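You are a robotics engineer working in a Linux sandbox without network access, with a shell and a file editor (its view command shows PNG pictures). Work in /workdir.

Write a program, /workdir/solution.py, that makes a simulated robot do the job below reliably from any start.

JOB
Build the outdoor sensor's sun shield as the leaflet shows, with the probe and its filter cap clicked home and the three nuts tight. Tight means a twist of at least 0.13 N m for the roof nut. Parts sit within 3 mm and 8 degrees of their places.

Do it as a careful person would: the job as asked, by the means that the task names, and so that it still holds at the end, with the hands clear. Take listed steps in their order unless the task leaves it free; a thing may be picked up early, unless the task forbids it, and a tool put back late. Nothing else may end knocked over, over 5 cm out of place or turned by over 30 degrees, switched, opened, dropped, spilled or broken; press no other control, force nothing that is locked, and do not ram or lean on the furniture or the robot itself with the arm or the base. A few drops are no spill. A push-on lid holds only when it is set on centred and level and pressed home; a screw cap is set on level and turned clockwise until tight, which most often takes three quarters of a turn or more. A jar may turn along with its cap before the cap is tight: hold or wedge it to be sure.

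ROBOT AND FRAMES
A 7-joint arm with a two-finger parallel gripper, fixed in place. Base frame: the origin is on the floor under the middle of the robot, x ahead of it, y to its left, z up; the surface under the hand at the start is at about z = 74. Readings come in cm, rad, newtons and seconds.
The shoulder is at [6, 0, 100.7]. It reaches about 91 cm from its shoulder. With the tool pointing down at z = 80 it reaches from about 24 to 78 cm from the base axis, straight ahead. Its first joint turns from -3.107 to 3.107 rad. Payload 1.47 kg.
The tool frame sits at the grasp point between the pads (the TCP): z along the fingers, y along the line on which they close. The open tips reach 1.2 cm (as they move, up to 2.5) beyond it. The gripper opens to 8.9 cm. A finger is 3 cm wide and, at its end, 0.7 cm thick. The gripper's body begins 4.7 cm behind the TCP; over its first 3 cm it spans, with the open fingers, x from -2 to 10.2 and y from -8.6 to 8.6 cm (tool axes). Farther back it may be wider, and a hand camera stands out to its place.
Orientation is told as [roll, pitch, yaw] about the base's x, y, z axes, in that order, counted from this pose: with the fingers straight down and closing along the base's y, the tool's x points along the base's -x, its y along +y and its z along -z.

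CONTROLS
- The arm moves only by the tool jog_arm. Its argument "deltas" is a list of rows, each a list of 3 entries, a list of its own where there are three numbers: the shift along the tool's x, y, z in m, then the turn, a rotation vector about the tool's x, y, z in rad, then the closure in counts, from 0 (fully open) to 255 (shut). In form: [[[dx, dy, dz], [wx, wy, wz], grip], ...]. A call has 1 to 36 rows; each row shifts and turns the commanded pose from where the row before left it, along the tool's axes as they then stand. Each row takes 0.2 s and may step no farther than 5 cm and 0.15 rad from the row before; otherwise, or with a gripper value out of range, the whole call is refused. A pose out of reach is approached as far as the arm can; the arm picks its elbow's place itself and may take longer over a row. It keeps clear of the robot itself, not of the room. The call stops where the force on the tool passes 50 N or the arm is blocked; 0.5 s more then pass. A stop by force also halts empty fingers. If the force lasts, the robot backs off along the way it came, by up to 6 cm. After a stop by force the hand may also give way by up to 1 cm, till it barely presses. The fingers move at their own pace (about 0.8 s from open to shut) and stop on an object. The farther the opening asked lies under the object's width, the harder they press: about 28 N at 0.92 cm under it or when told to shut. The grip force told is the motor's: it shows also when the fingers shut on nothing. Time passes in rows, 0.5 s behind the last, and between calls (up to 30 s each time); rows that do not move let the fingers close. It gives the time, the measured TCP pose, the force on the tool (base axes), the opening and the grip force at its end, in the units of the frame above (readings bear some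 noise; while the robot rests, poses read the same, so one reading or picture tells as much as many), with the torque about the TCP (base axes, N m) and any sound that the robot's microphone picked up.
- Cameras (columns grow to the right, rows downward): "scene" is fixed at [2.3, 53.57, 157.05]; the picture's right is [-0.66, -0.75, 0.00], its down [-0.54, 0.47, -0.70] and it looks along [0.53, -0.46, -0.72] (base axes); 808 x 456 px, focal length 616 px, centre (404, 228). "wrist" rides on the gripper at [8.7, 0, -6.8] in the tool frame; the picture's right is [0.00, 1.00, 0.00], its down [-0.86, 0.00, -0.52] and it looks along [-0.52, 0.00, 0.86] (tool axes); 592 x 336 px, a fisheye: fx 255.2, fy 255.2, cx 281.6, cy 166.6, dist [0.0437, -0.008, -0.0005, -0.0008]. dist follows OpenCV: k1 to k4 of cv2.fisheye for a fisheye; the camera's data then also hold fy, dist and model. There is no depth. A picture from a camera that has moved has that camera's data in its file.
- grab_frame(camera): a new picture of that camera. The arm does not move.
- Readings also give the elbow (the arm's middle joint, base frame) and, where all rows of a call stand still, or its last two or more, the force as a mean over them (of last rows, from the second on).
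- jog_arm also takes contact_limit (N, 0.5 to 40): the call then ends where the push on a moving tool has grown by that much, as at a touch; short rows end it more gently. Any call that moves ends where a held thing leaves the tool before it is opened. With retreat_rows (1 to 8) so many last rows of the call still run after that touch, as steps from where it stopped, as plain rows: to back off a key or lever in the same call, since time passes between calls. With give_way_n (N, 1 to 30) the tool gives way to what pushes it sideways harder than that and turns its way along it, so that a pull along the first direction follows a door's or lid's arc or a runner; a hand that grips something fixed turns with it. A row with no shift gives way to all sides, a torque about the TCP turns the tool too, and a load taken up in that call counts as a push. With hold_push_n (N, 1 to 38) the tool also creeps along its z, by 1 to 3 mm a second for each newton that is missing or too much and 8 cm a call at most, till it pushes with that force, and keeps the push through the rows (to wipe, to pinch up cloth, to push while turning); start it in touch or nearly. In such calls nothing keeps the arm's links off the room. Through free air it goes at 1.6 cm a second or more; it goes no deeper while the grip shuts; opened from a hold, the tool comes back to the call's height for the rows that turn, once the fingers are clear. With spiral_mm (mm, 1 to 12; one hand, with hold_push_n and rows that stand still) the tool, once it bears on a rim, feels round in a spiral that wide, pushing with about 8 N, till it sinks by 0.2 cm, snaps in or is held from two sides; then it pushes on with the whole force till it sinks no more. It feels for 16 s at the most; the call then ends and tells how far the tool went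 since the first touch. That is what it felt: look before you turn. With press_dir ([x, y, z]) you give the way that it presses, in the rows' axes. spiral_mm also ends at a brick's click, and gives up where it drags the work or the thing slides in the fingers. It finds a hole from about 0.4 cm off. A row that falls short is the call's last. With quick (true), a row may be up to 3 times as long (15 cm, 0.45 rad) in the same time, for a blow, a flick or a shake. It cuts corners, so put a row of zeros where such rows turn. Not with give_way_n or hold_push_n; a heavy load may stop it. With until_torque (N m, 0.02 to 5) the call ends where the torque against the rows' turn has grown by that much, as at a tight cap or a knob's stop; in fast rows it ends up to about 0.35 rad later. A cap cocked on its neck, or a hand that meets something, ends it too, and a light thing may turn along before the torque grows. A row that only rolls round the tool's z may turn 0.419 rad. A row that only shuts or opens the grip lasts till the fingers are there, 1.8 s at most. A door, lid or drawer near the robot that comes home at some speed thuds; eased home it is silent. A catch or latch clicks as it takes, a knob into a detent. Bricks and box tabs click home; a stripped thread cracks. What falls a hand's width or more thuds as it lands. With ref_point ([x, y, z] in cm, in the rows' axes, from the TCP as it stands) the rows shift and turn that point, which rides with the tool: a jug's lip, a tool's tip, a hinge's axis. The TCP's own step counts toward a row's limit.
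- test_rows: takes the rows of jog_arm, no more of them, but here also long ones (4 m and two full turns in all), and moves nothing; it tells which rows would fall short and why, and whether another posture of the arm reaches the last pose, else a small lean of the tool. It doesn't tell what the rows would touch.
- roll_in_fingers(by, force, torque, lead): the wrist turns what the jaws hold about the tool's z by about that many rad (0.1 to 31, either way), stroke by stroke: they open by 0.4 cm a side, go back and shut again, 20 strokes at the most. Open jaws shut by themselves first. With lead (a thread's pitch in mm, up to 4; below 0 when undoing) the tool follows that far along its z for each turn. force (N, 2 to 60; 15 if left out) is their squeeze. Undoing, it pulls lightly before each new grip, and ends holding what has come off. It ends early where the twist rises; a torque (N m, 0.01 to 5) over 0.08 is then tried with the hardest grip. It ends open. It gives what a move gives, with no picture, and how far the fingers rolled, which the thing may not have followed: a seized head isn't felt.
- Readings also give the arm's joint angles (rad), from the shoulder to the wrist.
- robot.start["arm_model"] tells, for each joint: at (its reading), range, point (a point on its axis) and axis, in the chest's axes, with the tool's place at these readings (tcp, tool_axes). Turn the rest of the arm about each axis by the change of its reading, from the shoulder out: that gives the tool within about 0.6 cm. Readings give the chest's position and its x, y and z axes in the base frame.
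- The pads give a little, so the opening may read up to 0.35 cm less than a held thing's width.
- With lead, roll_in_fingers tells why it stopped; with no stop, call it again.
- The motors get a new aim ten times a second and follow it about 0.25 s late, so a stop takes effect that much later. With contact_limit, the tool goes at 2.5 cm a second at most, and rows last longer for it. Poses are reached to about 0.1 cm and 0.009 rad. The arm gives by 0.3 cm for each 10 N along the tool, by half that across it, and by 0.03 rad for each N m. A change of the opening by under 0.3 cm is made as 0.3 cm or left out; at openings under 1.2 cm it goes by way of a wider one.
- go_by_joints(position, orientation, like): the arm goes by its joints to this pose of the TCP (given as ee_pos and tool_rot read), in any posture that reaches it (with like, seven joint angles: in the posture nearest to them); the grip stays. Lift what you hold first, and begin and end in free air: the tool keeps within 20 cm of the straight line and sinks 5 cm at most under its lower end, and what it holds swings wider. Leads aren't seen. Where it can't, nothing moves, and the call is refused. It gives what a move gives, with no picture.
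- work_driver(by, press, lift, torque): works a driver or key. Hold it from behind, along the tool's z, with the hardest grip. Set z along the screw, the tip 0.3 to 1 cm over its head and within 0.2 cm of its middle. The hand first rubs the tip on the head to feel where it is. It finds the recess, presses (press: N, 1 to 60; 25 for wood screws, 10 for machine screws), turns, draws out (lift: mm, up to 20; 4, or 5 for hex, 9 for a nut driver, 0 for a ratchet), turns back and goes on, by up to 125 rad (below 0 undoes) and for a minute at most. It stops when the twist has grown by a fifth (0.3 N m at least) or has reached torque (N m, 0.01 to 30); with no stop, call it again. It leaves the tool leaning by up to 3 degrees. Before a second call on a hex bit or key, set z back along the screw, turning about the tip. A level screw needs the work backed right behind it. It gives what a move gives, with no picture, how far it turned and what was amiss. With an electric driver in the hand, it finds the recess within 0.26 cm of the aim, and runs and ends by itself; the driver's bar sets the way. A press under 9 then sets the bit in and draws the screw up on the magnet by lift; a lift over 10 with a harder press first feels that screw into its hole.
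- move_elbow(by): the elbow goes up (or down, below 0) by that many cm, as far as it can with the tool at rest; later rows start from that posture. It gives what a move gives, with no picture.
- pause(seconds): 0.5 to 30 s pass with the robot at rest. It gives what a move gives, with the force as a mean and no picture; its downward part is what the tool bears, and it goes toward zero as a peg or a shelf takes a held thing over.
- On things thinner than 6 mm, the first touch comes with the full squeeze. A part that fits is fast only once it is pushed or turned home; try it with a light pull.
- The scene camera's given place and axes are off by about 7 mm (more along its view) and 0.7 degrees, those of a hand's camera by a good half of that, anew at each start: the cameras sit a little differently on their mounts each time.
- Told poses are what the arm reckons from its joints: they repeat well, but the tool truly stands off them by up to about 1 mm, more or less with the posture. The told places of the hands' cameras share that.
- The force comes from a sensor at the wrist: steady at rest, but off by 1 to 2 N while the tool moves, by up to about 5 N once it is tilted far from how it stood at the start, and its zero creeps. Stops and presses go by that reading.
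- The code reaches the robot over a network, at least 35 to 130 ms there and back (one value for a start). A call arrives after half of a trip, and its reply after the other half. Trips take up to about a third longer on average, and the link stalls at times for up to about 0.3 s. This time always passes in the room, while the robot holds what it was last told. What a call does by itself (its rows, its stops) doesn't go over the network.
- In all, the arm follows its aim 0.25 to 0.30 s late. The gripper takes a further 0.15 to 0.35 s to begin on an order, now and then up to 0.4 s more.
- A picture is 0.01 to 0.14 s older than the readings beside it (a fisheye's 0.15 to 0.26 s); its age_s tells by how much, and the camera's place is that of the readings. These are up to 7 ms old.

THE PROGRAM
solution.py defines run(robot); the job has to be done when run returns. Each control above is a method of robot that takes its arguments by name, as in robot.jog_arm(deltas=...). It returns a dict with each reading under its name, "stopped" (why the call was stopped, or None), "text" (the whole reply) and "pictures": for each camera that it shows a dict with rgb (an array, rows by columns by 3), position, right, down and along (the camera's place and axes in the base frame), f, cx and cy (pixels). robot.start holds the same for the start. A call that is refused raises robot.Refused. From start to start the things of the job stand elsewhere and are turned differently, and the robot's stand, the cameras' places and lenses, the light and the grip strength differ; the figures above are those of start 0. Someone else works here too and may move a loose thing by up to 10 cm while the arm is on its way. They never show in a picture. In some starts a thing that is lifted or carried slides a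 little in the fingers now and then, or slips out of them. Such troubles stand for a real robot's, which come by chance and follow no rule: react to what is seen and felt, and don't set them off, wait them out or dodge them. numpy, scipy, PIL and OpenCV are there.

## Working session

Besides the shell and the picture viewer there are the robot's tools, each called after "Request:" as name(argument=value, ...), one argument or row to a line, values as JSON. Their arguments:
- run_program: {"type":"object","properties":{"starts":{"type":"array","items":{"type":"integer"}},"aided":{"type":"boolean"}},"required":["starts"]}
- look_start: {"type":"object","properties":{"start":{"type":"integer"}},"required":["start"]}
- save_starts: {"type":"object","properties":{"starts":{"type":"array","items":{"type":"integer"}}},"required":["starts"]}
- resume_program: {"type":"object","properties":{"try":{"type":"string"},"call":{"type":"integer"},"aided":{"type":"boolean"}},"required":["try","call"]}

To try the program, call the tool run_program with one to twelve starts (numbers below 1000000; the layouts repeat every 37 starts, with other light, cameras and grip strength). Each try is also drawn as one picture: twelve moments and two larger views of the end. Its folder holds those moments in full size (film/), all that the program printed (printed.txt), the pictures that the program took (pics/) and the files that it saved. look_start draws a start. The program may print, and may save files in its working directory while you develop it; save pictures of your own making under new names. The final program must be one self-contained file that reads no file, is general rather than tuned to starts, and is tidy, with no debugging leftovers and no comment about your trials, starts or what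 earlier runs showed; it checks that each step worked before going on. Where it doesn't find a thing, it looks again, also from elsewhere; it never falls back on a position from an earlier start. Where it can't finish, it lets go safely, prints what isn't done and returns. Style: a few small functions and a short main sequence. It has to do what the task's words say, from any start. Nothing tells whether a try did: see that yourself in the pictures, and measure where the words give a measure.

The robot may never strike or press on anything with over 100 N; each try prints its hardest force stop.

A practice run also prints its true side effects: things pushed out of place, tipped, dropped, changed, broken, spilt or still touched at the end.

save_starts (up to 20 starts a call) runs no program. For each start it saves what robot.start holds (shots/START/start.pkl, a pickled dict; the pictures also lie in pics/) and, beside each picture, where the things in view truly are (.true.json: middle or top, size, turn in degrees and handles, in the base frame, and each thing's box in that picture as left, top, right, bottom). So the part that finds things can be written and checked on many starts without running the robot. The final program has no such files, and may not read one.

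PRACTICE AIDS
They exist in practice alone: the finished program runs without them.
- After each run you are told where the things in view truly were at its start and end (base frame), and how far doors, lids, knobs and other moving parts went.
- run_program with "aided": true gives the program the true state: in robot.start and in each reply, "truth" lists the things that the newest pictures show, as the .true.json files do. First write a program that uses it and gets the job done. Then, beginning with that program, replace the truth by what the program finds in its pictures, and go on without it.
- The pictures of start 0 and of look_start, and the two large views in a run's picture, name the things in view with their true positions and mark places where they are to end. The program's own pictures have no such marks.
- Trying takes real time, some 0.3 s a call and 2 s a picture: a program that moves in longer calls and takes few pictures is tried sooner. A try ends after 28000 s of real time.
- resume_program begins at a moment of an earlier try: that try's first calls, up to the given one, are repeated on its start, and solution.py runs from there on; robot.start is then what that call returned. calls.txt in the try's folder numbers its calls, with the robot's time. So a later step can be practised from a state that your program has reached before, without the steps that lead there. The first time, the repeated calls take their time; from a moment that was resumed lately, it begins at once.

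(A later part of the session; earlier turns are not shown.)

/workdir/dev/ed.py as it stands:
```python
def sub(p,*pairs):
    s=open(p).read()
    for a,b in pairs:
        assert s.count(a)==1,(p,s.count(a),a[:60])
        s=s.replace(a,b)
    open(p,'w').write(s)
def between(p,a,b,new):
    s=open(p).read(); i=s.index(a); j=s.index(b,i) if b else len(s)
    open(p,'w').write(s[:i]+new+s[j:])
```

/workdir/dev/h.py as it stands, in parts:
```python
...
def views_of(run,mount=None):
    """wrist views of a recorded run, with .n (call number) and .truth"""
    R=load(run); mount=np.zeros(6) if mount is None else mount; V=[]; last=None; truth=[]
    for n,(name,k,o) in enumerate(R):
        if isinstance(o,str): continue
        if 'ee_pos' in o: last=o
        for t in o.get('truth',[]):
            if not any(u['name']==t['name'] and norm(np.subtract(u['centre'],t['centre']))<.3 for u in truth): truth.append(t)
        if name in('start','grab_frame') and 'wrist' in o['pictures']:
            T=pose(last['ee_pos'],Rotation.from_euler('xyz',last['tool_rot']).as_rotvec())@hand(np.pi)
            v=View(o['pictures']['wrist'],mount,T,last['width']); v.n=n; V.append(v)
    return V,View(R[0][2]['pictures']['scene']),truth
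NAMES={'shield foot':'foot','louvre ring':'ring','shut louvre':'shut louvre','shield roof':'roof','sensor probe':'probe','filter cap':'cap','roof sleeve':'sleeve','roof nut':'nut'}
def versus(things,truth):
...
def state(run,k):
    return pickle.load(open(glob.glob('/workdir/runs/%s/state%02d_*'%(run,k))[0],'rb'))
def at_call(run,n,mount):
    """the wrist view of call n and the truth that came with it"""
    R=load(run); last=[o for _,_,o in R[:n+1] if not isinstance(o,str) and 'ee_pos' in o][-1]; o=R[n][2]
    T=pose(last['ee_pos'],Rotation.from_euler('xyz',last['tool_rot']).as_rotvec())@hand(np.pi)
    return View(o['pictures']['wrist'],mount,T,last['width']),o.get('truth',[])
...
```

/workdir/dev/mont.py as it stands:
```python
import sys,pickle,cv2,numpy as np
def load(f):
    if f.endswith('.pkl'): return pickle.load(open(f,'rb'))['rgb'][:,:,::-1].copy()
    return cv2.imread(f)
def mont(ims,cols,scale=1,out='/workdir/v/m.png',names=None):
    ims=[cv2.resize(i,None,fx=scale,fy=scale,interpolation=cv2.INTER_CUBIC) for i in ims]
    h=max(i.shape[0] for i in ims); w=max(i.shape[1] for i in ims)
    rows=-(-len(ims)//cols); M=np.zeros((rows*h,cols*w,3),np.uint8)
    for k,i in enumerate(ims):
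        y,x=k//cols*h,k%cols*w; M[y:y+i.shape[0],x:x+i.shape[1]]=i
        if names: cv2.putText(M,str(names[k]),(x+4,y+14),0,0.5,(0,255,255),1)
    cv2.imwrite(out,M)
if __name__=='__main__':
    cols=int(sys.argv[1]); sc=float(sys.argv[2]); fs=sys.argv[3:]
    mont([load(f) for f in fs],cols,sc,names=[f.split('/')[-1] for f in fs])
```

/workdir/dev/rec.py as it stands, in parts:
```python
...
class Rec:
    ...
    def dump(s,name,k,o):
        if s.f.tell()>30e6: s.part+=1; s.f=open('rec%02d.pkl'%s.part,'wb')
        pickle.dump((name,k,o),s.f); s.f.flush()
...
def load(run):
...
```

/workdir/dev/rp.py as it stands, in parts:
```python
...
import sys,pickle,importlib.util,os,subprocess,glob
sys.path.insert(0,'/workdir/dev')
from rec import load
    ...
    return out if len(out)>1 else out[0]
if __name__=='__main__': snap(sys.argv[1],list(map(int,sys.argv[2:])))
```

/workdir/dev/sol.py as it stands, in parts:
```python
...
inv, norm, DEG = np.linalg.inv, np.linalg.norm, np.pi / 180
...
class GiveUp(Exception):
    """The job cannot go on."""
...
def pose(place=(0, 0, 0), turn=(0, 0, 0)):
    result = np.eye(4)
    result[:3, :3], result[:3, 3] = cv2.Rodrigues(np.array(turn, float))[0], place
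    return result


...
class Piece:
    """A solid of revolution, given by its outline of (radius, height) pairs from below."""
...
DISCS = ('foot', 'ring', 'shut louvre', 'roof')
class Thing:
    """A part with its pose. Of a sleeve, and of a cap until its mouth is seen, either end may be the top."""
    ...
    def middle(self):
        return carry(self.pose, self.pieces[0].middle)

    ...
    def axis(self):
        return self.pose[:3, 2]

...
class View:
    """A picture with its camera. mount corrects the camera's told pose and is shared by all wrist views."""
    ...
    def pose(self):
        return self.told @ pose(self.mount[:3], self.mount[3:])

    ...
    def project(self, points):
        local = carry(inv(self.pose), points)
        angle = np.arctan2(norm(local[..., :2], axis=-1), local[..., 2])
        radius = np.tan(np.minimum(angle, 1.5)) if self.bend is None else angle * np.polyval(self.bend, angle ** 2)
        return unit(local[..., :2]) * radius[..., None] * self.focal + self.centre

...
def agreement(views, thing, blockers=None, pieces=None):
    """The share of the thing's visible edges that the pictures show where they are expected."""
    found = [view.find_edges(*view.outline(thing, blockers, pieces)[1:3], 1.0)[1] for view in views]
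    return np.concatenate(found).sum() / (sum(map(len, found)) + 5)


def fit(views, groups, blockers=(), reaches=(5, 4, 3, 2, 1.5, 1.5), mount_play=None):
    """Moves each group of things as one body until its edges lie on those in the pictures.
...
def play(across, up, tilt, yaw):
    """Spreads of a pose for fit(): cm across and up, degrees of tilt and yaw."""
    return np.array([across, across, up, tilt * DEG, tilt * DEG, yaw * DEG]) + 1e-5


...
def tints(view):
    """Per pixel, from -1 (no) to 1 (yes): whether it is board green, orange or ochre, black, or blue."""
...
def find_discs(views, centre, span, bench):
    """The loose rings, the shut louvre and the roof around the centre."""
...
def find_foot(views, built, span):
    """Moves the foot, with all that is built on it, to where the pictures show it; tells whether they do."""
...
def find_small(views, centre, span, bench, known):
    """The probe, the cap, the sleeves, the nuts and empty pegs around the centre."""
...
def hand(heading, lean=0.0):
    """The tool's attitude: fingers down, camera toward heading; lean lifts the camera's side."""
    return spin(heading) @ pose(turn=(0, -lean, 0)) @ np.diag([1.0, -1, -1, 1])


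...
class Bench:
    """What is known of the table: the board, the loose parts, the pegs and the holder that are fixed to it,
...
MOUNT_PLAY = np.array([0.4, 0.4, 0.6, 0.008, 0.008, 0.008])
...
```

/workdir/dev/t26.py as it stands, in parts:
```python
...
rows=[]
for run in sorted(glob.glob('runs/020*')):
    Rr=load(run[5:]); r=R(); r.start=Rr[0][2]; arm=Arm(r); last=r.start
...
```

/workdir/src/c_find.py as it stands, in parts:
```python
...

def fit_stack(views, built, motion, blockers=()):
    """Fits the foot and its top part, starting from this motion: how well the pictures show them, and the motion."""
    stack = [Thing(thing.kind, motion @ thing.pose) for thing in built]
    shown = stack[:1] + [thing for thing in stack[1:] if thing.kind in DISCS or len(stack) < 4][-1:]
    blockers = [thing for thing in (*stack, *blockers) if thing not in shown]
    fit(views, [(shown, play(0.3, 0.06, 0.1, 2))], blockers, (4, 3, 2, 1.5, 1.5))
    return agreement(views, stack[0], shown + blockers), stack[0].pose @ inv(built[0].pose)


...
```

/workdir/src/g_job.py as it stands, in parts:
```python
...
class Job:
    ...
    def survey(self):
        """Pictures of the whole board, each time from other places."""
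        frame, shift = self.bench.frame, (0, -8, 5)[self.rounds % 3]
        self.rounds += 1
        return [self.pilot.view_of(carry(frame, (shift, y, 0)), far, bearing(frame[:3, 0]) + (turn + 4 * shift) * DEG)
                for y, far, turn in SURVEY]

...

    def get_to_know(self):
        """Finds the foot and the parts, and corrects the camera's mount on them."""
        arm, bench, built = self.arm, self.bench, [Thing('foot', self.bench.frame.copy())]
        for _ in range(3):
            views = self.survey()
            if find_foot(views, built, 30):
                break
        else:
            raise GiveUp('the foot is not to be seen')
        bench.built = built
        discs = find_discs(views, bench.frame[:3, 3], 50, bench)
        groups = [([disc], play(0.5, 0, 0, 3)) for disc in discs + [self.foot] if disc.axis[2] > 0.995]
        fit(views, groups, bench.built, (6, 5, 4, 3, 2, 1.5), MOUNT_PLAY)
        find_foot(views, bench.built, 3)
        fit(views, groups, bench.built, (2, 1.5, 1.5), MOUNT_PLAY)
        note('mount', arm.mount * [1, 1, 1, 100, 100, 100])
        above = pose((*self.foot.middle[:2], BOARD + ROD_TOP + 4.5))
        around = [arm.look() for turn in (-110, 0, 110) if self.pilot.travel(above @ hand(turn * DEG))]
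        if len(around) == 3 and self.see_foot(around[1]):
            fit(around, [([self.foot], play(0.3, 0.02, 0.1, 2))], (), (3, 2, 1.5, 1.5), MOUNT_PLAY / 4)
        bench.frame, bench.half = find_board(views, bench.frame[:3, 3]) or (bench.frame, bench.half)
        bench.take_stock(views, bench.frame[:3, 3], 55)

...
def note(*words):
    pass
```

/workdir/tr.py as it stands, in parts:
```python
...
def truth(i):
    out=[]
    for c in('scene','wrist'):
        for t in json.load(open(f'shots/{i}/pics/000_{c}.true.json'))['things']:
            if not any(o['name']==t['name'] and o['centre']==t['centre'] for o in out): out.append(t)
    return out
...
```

View /workdir/v/m.png

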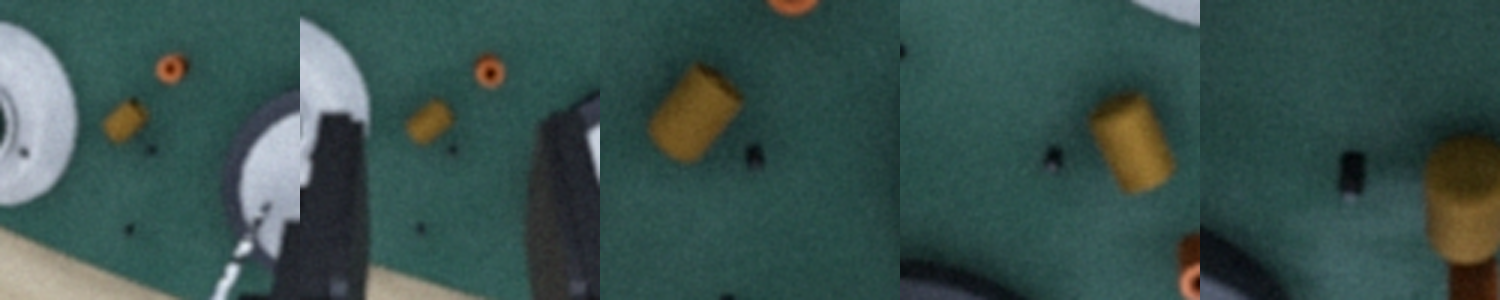

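```bash
cd /workdir; cat > dev/t27.py <<'E'
"""mount by truth vs the program's"""
from h import *
np.set_printoptions(precision=2)
def first(run):
    p='/workdir/data/%s_first.pkl'%run
    if not os.path.exists(p): pickle.dump(load(run)[:18],open(p,'wb'))
    return pickle.load(open(p,'rb'))
def first_views(run,mount):
    V=[]; truth=[]
    for n,(name,k,o) in enumerate(first(run)):
        if isinstance(o,str): continue
        if 'ee_pos' in o: last=o
        for t in o.get('truth',[]):
            if not any(u['name']==t['name'] and norm(np.subtract(u['centre'],t['centre']))<.3 for u in truth): truth.append(t)
        if name=='grab_frame':
            T=pose(last['ee_pos'],Rotation.from_euler('xyz',last['tool_rot']).as_rotvec())@hand(np.pi); V.append(View(o['pictures']['wrist'],mount,T,last['width']))
    return V,truth
def true_discs(truth):
    return [Thing(NAMES[t['name']],pose((*t['centre'][:2],75),(0,0,(t['yaw']+90)*DEG))) for t in truth if NAMES.get(t['name']) in DISCS and not t['tilt']]
if __name__=='__main__':
  for run in sorted(r[5:] for r in glob.glob('runs/020*')):
    job=state(run,0)[0]; m=job.arm.mount.copy(); V,truth=first_views(run,m); D=true_discs(truth); foot=[d for d in D if d.kind=='foot']
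    fit(V,[([d],play(.03,0,0,1)) for d in D],foot,(8,6,5,4,3,2,1.5,1.5),MOUNT_PLAY*3)
    K=[1,1,1,100,100,100]; print(run[9:],job.arm.mount*K,m*K,'agr %.2f'%np.mean([agreement(V,d,foot) for d in D]))
    print('     ',versus([job.foot]+[t for t in job.bench.loose if t.kind in DISCS][:5]+[t for t in job.bench.loose if t.kind=='probe'],truth))
E
python3 dev/t27.py
```

```text
0 [-0.    0.12  0.49 -0.    1.55 -0.94] [ 0.02  0.01  0.46 -0.34  1.42 -0.72] agr 0.72
      fo[0 0 1]+0 ro[1 0 0]+1 ri[1 1 0]+0 ri[-2  2  0]+1 ri[-1  3  0]+1 ri[0 0 0]+0 pr[0 1 0]
13 [-0.1   0.29 -1.    0.91  1.18 -0.23] [ 0.14 -0.26 -0.95  0.03  1.05 -0.42] agr 0.73
      fo[-2  3  1]+0 ri[-2  4  0]+0 ri[-3  2  0]-0 ri[-2  0  0]+4 T6/0 ro[-3  1  0]-0 ri[-3  5  0]+0 pr[-2  0  0]
15 [ 0.28  0.2   0.54  0.2  -0.14  0.28] [ 0.29  0.11  0.46 -0.24 -0.14  0.16] agr 0.75
      fo[ 0 -1  1]+0 ro[ 0 -1  0]+0 ri[0 1 0]+0 ri[0 0 0]+0 ri[-1 -1  0]-0 ri[ 0 -1  0]+0 pr[-1 -1  0]
16 [ 0.08  0.34 -0.32  0.2  -0.01  0.38] [ 0.07  0.36 -0.34  0.22 -0.02  0.41] agr 0.82
      fo[ 0 -1 -1]+0 ro[ 0 -1  0]+0 ri[ 0 -1  0]+0 ri[ 0 -1  0]+0 ri[0 0 0]+0 ri[-1 -1  0]+0 pr[ 1 -1  0]
17 [-0.41  0.04  1.43  1.24  0.21 -0.14] [-0.39 -0.08  1.36  0.74  0.12 -0.12] agr 0.74
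      fo[1 0 1]-0 ri[2 1 0]+0 ro[1 1 0]+0 ri[1 1 0]+0 ri[1 1 0]+0 ri[1 1 0]-0 pr[ 1 -1  0]
18 [0.24 0.21 0.29 0.28 0.2  0.28] [ 0.21  0.14  0.19 -0.15  0.41  0.09] agr 0.81
      fo[1 0 0]-0 ri[2 0 0]-0 ro[1 0 0]-0 ri[1 2 0]+0 ri[1 1 0]+0 ri[1 4 0]+0 pr[1 1 0]
27 [ 0.33 -0.01 -0.32 -0.05 -0.72 -0.11] [ 0.37 -0.02 -0.44 -0.29 -0.93 -0.13] agr 0.81
      fo[0 1 0]-0 ro[1 1 0]+0 ri[1 1 0]+0 ri[ 1 -1  0]+0 ri[1 0 0]-0 ri[0 1 0]+0 pr[1 1 0]
28 [-0.19 -0.09  0.16  0.5   0.01  0.57] [-0.21 -0.16  0.06  0.08  0.1   0.4 ] agr 0.77
      fo[ 1 -1  1]+0 ro[1 0 0]+0 ri[2 1 0]+0 ri[2 2 0]+0 ri[1 1 0]+0 ri[1 0 0]+0 pr[ 1 -1  0]
29 [-0.45 -0.   -0.64  0.33  0.39 -0.58] [-0.43 -0.12 -0.69 -0.17  0.32 -0.66] agr 0.69
      fo[1 0 1]+0 ri[1 1 0]+0 ro[1 1 0]+0 ri[0 0 0]+0 ri[1 1 0]+0 ri[2 0 0]-0
33 [ 0.02 -0.07 -0.58  0.31  0.34 -0.04] [ 0.05 -0.13 -0.7   0.13  0.12  0.02] agr 0.77
      fo[-1  0  0]+0 ri[ 0 -3  0]-0 ri[ 0 -1  0]+0 ro[-1  1  0]-0 ri[-1 -1  0]+0 ri[ 0 -3  0]-0 pr[0 0 0]
7 [-0.11  0.06  0.53  1.02  0.03  0.79] [-0.09 -0.01  0.45  0.55 -0.06  0.63] agr 0.79
      fo[1 0 0]-0 ro[0 0 0]-0 ri[2 1 0]-0 ri[2 1 0]-1 ri[ 1 -1  0]-0 ri[3 0 0]-0 pr[ 2 -1  0]
8 [0.13 0.38 0.51 0.31 0.57 0.14] [0.21 0.41 0.35 0.35 0.23 0.26] agr 0.65
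      fo[-1 -1  0]+0 ro[-2 -1  0]+0 ri[-1  2  0]+1 ri[-3  3  0]+1 ri[-2 -2  0]+0 ri[ 0 -1  0]+0 pr[-1 -1  0]
```

```bash
cd /workdir; cat > dev/t28.py <<'E'
"""robustness of the mount calibration from perturbed starts"""
from t27 import *
K=np.array([1,1,1,100,100,100])
def old(views,bench):
    discs=find_discs(views,bench.frame[:3,3],50,bench)
    groups=[([d],play(.5,0,0,3)) for d in discs+bench.built if d.axis[2]>.995]
    fit(views,groups,bench.built,(6,5,4,3,2,1.5),MOUNT_PLAY); find_foot(views,bench.built,3); fit(views,groups,bench.built,(2,1.5,1.5),MOUNT_PLAY)
def new(views,bench):
    discs=find_discs(views,bench.frame[:3,3],50,bench)
    rims=[Thing(d.kind,pose((*d.middle[:2],BOARD))) for d in discs]
    for r in rims: r.pieces=[Piece([(r.radius,0.22)])]
    fit(views,[([r],play(1,0,0,0)) for r in rims],bench.built,(12,10,8,6,4,3),MOUNT_PLAY*1.5)
    find_foot(views,bench.built,3)
    discs=find_discs(views,bench.frame[:3,3],50,bench)
    fit(views,[([d],play(.5,0,0,3)) for d in discs+bench.built if d.axis[2]>.995],bench.built,(4,3,2,1.5,1.5),MOUNT_PLAY)
if __name__=='__main__':
  rng=np.random.default_rng(int(sys.argv[1]))
  for run in sorted(r[5:] for r in glob.glob('runs/020*')):
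    job=state(run,0)[0]; m=job.arm.mount.copy(); V,truth=first_views(run,m); V=V[:5]; D=true_discs(truth); foot=[d for d in D if d.kind=='foot']
    fit(V,[([d],play(.03,0,0,1)) for d in D],foot,(8,6,5,4,3,2,1.5,1.5),MOUNT_PLAY*3); ref=m.copy()
    start=np.zeros(6) if sys.argv[1]=='0' else ref+rng.normal(size=6)*np.array([.3,.3,.7,.005,.007,.005])*1.6
    print(run[9:],'err0',(start-ref)*K,end=' ')
    for f in (old,new):
        m[:]=start; b=Bench(job.bench.frame,job.bench.half); b.built=[Thing('foot',b.frame.copy())]; t0=time.time()
        ok=find_foot(V,b.built,30); f(V,b); print(f.__name__,ok,'%.2f %.2f'%(norm((m-ref)[:3]),100*norm((m-ref)[3:])),'%.0fs'%(time.time()-t0),end=' ')
    print(flush=True)
E
(python3 dev/t28.py 0 > v/a.txt & python3 dev/t28.py 1 > v/b.txt; wait); cat v/a.txt v/b.txt
```

```text
0 err0 [ 0.01 -0.03 -0.41  0.28 -1.52  0.67] old True 0.08 0.25 17s new True 0.06 0.20 17s 
13 err0 [-0.08  0.2   1.01 -0.13 -1.25  0.41] old True 0.42 0.69 16s new True 0.07 0.10 18s 
15 err0 [-0.35 -0.2  -0.44  0.04  0.27 -0.23] old True 0.04 0.11 13s new True 0.05 0.12 15s 
16 err0 [-0.09 -0.39  0.34 -0.26  0.05 -0.4 ] old True 0.05 0.08 17s new True 0.02 0.04 15s 
17 err0 [ 0.45  0.12 -1.39 -0.61 -0.28  0.03] old True 0.15 0.26 11s new True 0.02 0.07 12s 
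18 err0 [-0.27 -0.2  -0.16  0.06 -0.3  -0.25] old True 0.06 0.08 14s new True 0.05 0.09 20s 
27 err0 [-0.35 -0.01  0.42  0.21  0.9   0.19] old True 0.08 0.07 15s new True 0.05 0.06 17s 
28 err0 [ 0.22  0.1  -0.01 -0.16 -0.14 -0.59] old True 0.08 0.12 14s new True 0.07 0.11 17s 
29 err0 [ 0.38  0.09  0.73  0.19 -0.21  0.55] old True 0.06 0.16 11s new True 0.04 0.13 17s 
33 err0 [ 0.05  0.15  0.7  -0.13 -0.29  0.03] old True 0.03 0.08 15s new True 0.08 0.01 13s 
7 err0 [ 0.1   0.01 -0.48 -0.51  0.04 -0.61] old True 0.06 0.15 13s new True 0.10 0.08 15s 
8 err0 [-0.17 -0.36 -0.34 -0.27 -0.4  -0.35] old True 0.18 0.52 14s new True 0.10 0.31 12s 
0 err0 [ 0.17  0.39  0.37 -1.04  1.01  0.36] old True 1.05 0.85 16s new True 0.07 0.21 13s 
13 err0 [-0.26  0.28  0.41  0.24  0.03  0.44] old True 0.08 0.14 17s new True 0.08 0.08 18s 
15 err0 [-0.35 -0.08 -0.54  0.48  0.04 -0.23] old True 0.03 0.08 13s new True 0.05 0.12 19s 
16 err0 [-0.38 -0.12  0.01 -0.22  1.45  0.81] old True 0.02 0.08 16s new True 0.01 0.05 17s 
17 err0 [-1.3  -0.91 -0.2  -0.34  0.24  0.17] old True 1.35 1.32 11s new True 0.04 0.04 15s 
18 err0 [ 1.02 -0.53 -0.42  1.63  0.72  0.53] old True 1.60 1.35 12s new True 0.04 0.12 18s 
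27 err0 [-0.25 -0.79  0.19  0.09 -1.37 -0.55] old True 0.72 0.30 14s new True 0.06 0.08 18s 
28 err0 [-0.03 -0.45 -0.11  0.08  0.04 -0.41] old True 0.08 0.13 14s new True 0.06 0.11 17s 
29 err0 [ 0.28  0.43  0.36 -0.65  0.82 -0.4 ] old True 0.88 0.11 11s new True 0.06 0.14 18s 
33 err0 [ 0.42 -0.51  1.02 -0.02 -1.4  -0.25] old True 0.05 0.12 15s new True 0.09 0.04 15s 
7 err0 [ 0.03  0.13 -1.1  -0.89  0.22 -0.37] old True 0.08 0.23 13s new True 0.10 0.08 16s 
8 err0 [ 0.11  0.36 -1.85  0.2   1.37 -0.24] old False 0.79 1.03 11s new False 0.19 0.51 11s 
```

```bash
cd /workdir
grep -n "norm(error) < 2e-3" src/d_arm.py; python3 - <<'E'
import sys; sys.path.insert(0,'dev')
from ed import *
between('src/g_job.py','    def get_to_know(self):',"        note('mount'",'''    def get_to_know(self):
        """Finds the foot and the parts, and corrects the camera's mount on them: first on the discs' rims alone."""
        arm, bench, built = self.arm, self.bench, [Thing('foot', self.bench.frame.copy())]
        for _ in range(3):
            views = self.survey()
            rims = [rim_of(disc) for disc in find_discs(views, bench.frame[:3, 3], 50, bench)]
            fit(views, [([rim], play(1, 0, 0, 0)) for rim in rims], (), (12, 10, 8, 6, 4, 3), MOUNT_PLAY * 1.5)
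            if find_foot(views, built, 30):
                break
        else:
            raise GiveUp('the foot is not to be seen')
        bench.built = built
        level = [disc for disc in find_discs(views, bench.frame[:3, 3], 50, bench) + built if disc.axis[2] > 0.995]
        fit(views, [([disc], play(0.5, 0, 0, 3)) for disc in level], built, (4, 3, 2, 1.5, 1.5), MOUNT_PLAY)
''')
sub('src/c_find.py',("def fit_stack(",'''def rim_of(disc):
    rim = Thing(disc.kind, pose((*disc.middle[:2], BOARD)))
    rim.pieces = [Piece([(disc.radius, disc.pieces[0].heights[0])])]
    return rim


def fit_stack('''))
E
sed -n '/def get_to_know/,/def next_of/p' src/g_job.py
cat > dev/t28.py <<'E'
"""robustness of get_to_know from perturbed mounts"""
from t27 import *
K=np.array([1,1,1,100,100,100])
if __name__=='__main__':
  rng=np.random.default_rng(int(sys.argv[1]))
  for run in sorted(r[5:] for r in glob.glob('runs/020*')):
    job=state(run,0)[0]; m=job.arm.mount; V,truth=first_views(run,m); A=V[5:]; V=V[:5]; D=true_discs(truth); foot=[d for d in D if d.kind=='foot']
    fit(V,[([d],play(.03,0,0,1)) for d in D],foot,(8,6,5,4,3,2,1.5,1.5),MOUNT_PLAY*3); ref=m.copy()
    m[:]=np.zeros(6) if sys.argv[1]=='0' else ref+rng.normal(size=6)*np.array([.3,.3,.7,.005,.007,.005])*1.6
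    b=job.bench; b.built=[];b.loose=[]; job.survey=lambda:V; job.pilot.travel=lambda t:bool(A); job.arm.look=lambda:A.pop(0)
    job.get_to_know(); print(run[9:],(m-ref)*K,len(b.loose),versus([job.foot]+[t for t in b.loose if t.kind in('probe','peg')],truth),flush=True)
E
(python3 dev/t28.py 0 > v/a.txt 2>&1 & python3 dev/t28.py 1 > v/b.txt 2>&1; wait); cat v/a.txt v/b.txt
```

```text
62:            if np.abs(step).max() < 1e-3 and norm(error) < 2e-3:
    def get_to_know(self):
        """Finds the foot and the parts, and corrects the camera's mount on them: first on the discs' rims alone."""
        arm, bench, built = self.arm, self.bench, [Thing('foot', self.bench.frame.copy())]
        for _ in range(3):
            views = self.survey()
            rims = [rim_of(disc) for disc in find_discs(views, bench.frame[:3, 3], 50, bench)]
            fit(views, [([rim], play(1, 0, 0, 0)) for rim in rims], (), (12, 10, 8, 6, 4, 3), MOUNT_PLAY * 1.5)
            if find_foot(views, built, 30):
                break
        else:
            raise GiveUp('the foot is not to be seen')
        bench.built = built
        level = [disc for disc in find_discs(views, bench.frame[:3, 3], 50, bench) + built if disc.axis[2] > 0.995]
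        fit(views, [([disc], play(0.5, 0, 0, 3)) for disc in level], built, (4, 3, 2, 1.5, 1.5), MOUNT_PLAY)
        note('mount', arm.mount * [1, 1, 1, 100, 100, 100])
        above = pose((*self.foot.middle[:2], BOARD + ROD_TOP + 4.5))
        around = [arm.look() for turn in (-110, 0, 110) if self.pilot.travel(above @ hand(turn * DEG))]
        if len(around) == 3 and self.see_foot(around[1]):
            fit(around, [([self.foot], play(0.3, 0.02, 0.1, 2))], (), (3, 2, 1.5, 1.5), MOUNT_PLAY / 4)
        bench.frame, bench.half = find_board(views, bench.frame[:3, 3]) or (bench.frame, bench.half)
        bench.take_stock(views, bench.frame[:3, 3], 55)

    def next_of(self, kind, near, handicap=0):
0 [ 0.01  0.08  0.1   0.28  0.   -0.23] 16 fo[0 0 1]+0 pr[0 0 0]
13 [ 0.03  0.06  0.13  0.25 -0.09 -0.15] 16 fo[0 1 1]-0 pr[1 0 0]
15 [-0.07  0.01  0.1   0.25  0.13  0.04] 16 fo[ 0 -1  1]+0 pr[-1 -1  0]
16 [-0.01 -0.01 -0.    0.    0.03 -0.01] 16 fo[ 0 -1  0]+0 pr[ 1 -1  0]
17 [ 0.04  0.07  0.11  0.47 -0.07 -0.07] 16 fo[1 0 0]-0 pr[1 0 0]
18 [-0.03  0.03  0.11  0.38 -0.1   0.04] 16 fo[1 0 0]-0 pr[1 1 0]
27 [-0.02 -0.02  0.07  0.12  0.16  0.08] 16 fo[0 1 0]-0 pr[0 0 0]
28 [ 0.03  0.02  0.14  0.34 -0.13 -0.01] 16 fo[ 1 -1  1]+0 pr[1 0 0]
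29 [-0.07  0.09  0.07  0.5   0.18 -0.01] 15 fo[1 0 1]+0
33 [ 0.08  0.13  0.06  0.24  0.02 -0.  ] 16 fo[-1  0  1]-0 pr[ 0 -1  0]
7 [-0.01  0.01  0.12  0.45  0.09  0.13] 16 fo[ 1  0 -1]-0 pr[2 0 0]
8 [-0.03  0.09  0.11  0.22  0.1  -0.18] 16 fo[-1 -1  0]+0 pr[-1  0  0]
0 [ 0.01  0.09  0.09  0.29  0.02 -0.25] 16 fo[0 0 1]+0 pr[0 0 0]
13 [ 0.04  0.07  0.12  0.25 -0.09 -0.14] 16 fo[0 1 1]-0 pr[1 0 0]
15 [-0.07  0.01  0.1   0.25  0.13  0.04] 16 fo[ 0 -1  1]+0 pr[-1 -1  0]
16 [-0.01 -0.01 -0.    0.    0.04 -0.01] 16 fo[ 0 -1  0]+0 pr[ 1 -1  0]
17 [ 0.04  0.05  0.13  0.43 -0.08 -0.05] 16 fo[1 0 0]-0 pr[1 0 0]
18 [-0.03  0.04  0.1   0.4  -0.1   0.05] 16 fo[1 0 0]-0 pr[1 1 0]
27 [-0.02 -0.03  0.07  0.11  0.16  0.08] 16 fo[0 1 0]-0 pr[0 0 0]
28 [ 0.03  0.01  0.14  0.34 -0.13 -0.02] 16 fo[ 1 -1  1]+0 pr[1 0 0]
29 [-0.07  0.09  0.07  0.49  0.18 -0.01] 15 fo[1 0 1]+0
33 [ 0.08  0.13  0.06  0.24  0.02 -0.  ] 16 fo[-1  0  1]-0 pr[ 0 -1  0]
7 [-0.01  0.01  0.12  0.45  0.09  0.13] 16 fo[ 1  0 -1]-0 pr[2 0 0]
8 [-0.03  0.12  0.09  0.27  0.12 -0.18] 16 fo[-1 -1  1]+0 pr[-1  0  0]
```

```bash
cd /workdir; cat > /tmp/x.py <<'E'
import sys; sys.path.insert(0,'/workdir/dev')
from t27 import *
import sol
ims=[]
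job=state('020_start33',0)[0]; m=job.arm.mount; b=job.bench
V=[at_call('020_start33',n,m)[0] for n in(20,22)]; at=np.array((72,-25,77.))
job2=state('020_start29',0)[0]; W,_=first_views('020_start29',job2.arm.mount)
for v,p,h in [(v,at,50) for v in V]+[(v,np.array((72,-15,77.)),25) for v in W[:5:2]]:
    o=np.round(v.project(p)).astype(int)-h; cut=lambda im: cv2.resize(im[o[1]:o[1]+2*h,o[0]:o[0]+2*h],(300,300),interpolation=cv2.INTER_CUBIC)
    T=tints(v); ims.append(np.vstack([cut(np.uint8(v.rgb[...,::-1])),cut(np.uint8(127+127*np.dstack([T['blue'],T['board'],T['black']])))]))
cv2.imwrite('v/m.png',np.hstack(ims))
bm=sol.best_match
def spy(views,signs,options,spot):
    r=bm(views,signs,options,spot); print('  ',spot,{o.kind for o in options},r[0] and r[0].kind,r[1]); return r
sol.best_match=spy
print([(t.kind,t.middle) for t in sol.find_small(V,at,11,b,[t for t in b.loose if t.kind in DISCS])])
b=job2.bench; print([(t.kind,t.middle) for t in sol.find_small(W[:5],np.array((72,-15,77.)),5,b,[t for t in b.loose if t.kind in DISCS])])
E
python3 /tmp/x.py
```

```text
   [ 65.  -24.8  75.3] {'nut', 'peg'} nut 0.81967324
[('nut', array([ 65.5 , -25.1 ,  76.09]))]
   [ 72.2 -15.   75.3] {'nut', 'probe', 'peg'} probe 0.37600875
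[]
```

View /workdir/v/m.png

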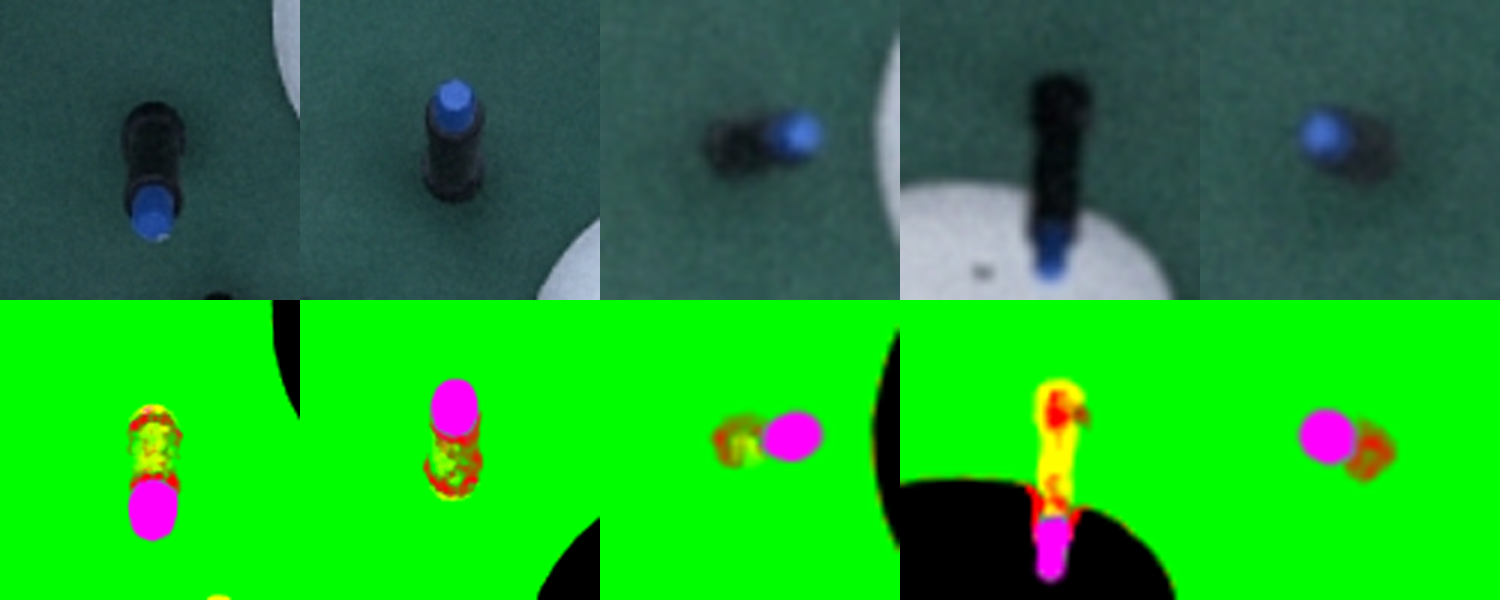

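```bash
cd /workdir; ls; wc -l src/*.py
```

```text
data
dev
old
pics
runs
shots
solution.py
src
start0
t2.py
tr.py
v
  195 src/a_geom.py
  126 src/b_vision.py
  257 src/c_find.py
  147 src/d_arm.py
  146 src/e_bench.py
  103 src/f_grasp.py
  395 src/g_job.py
 1369 total
```

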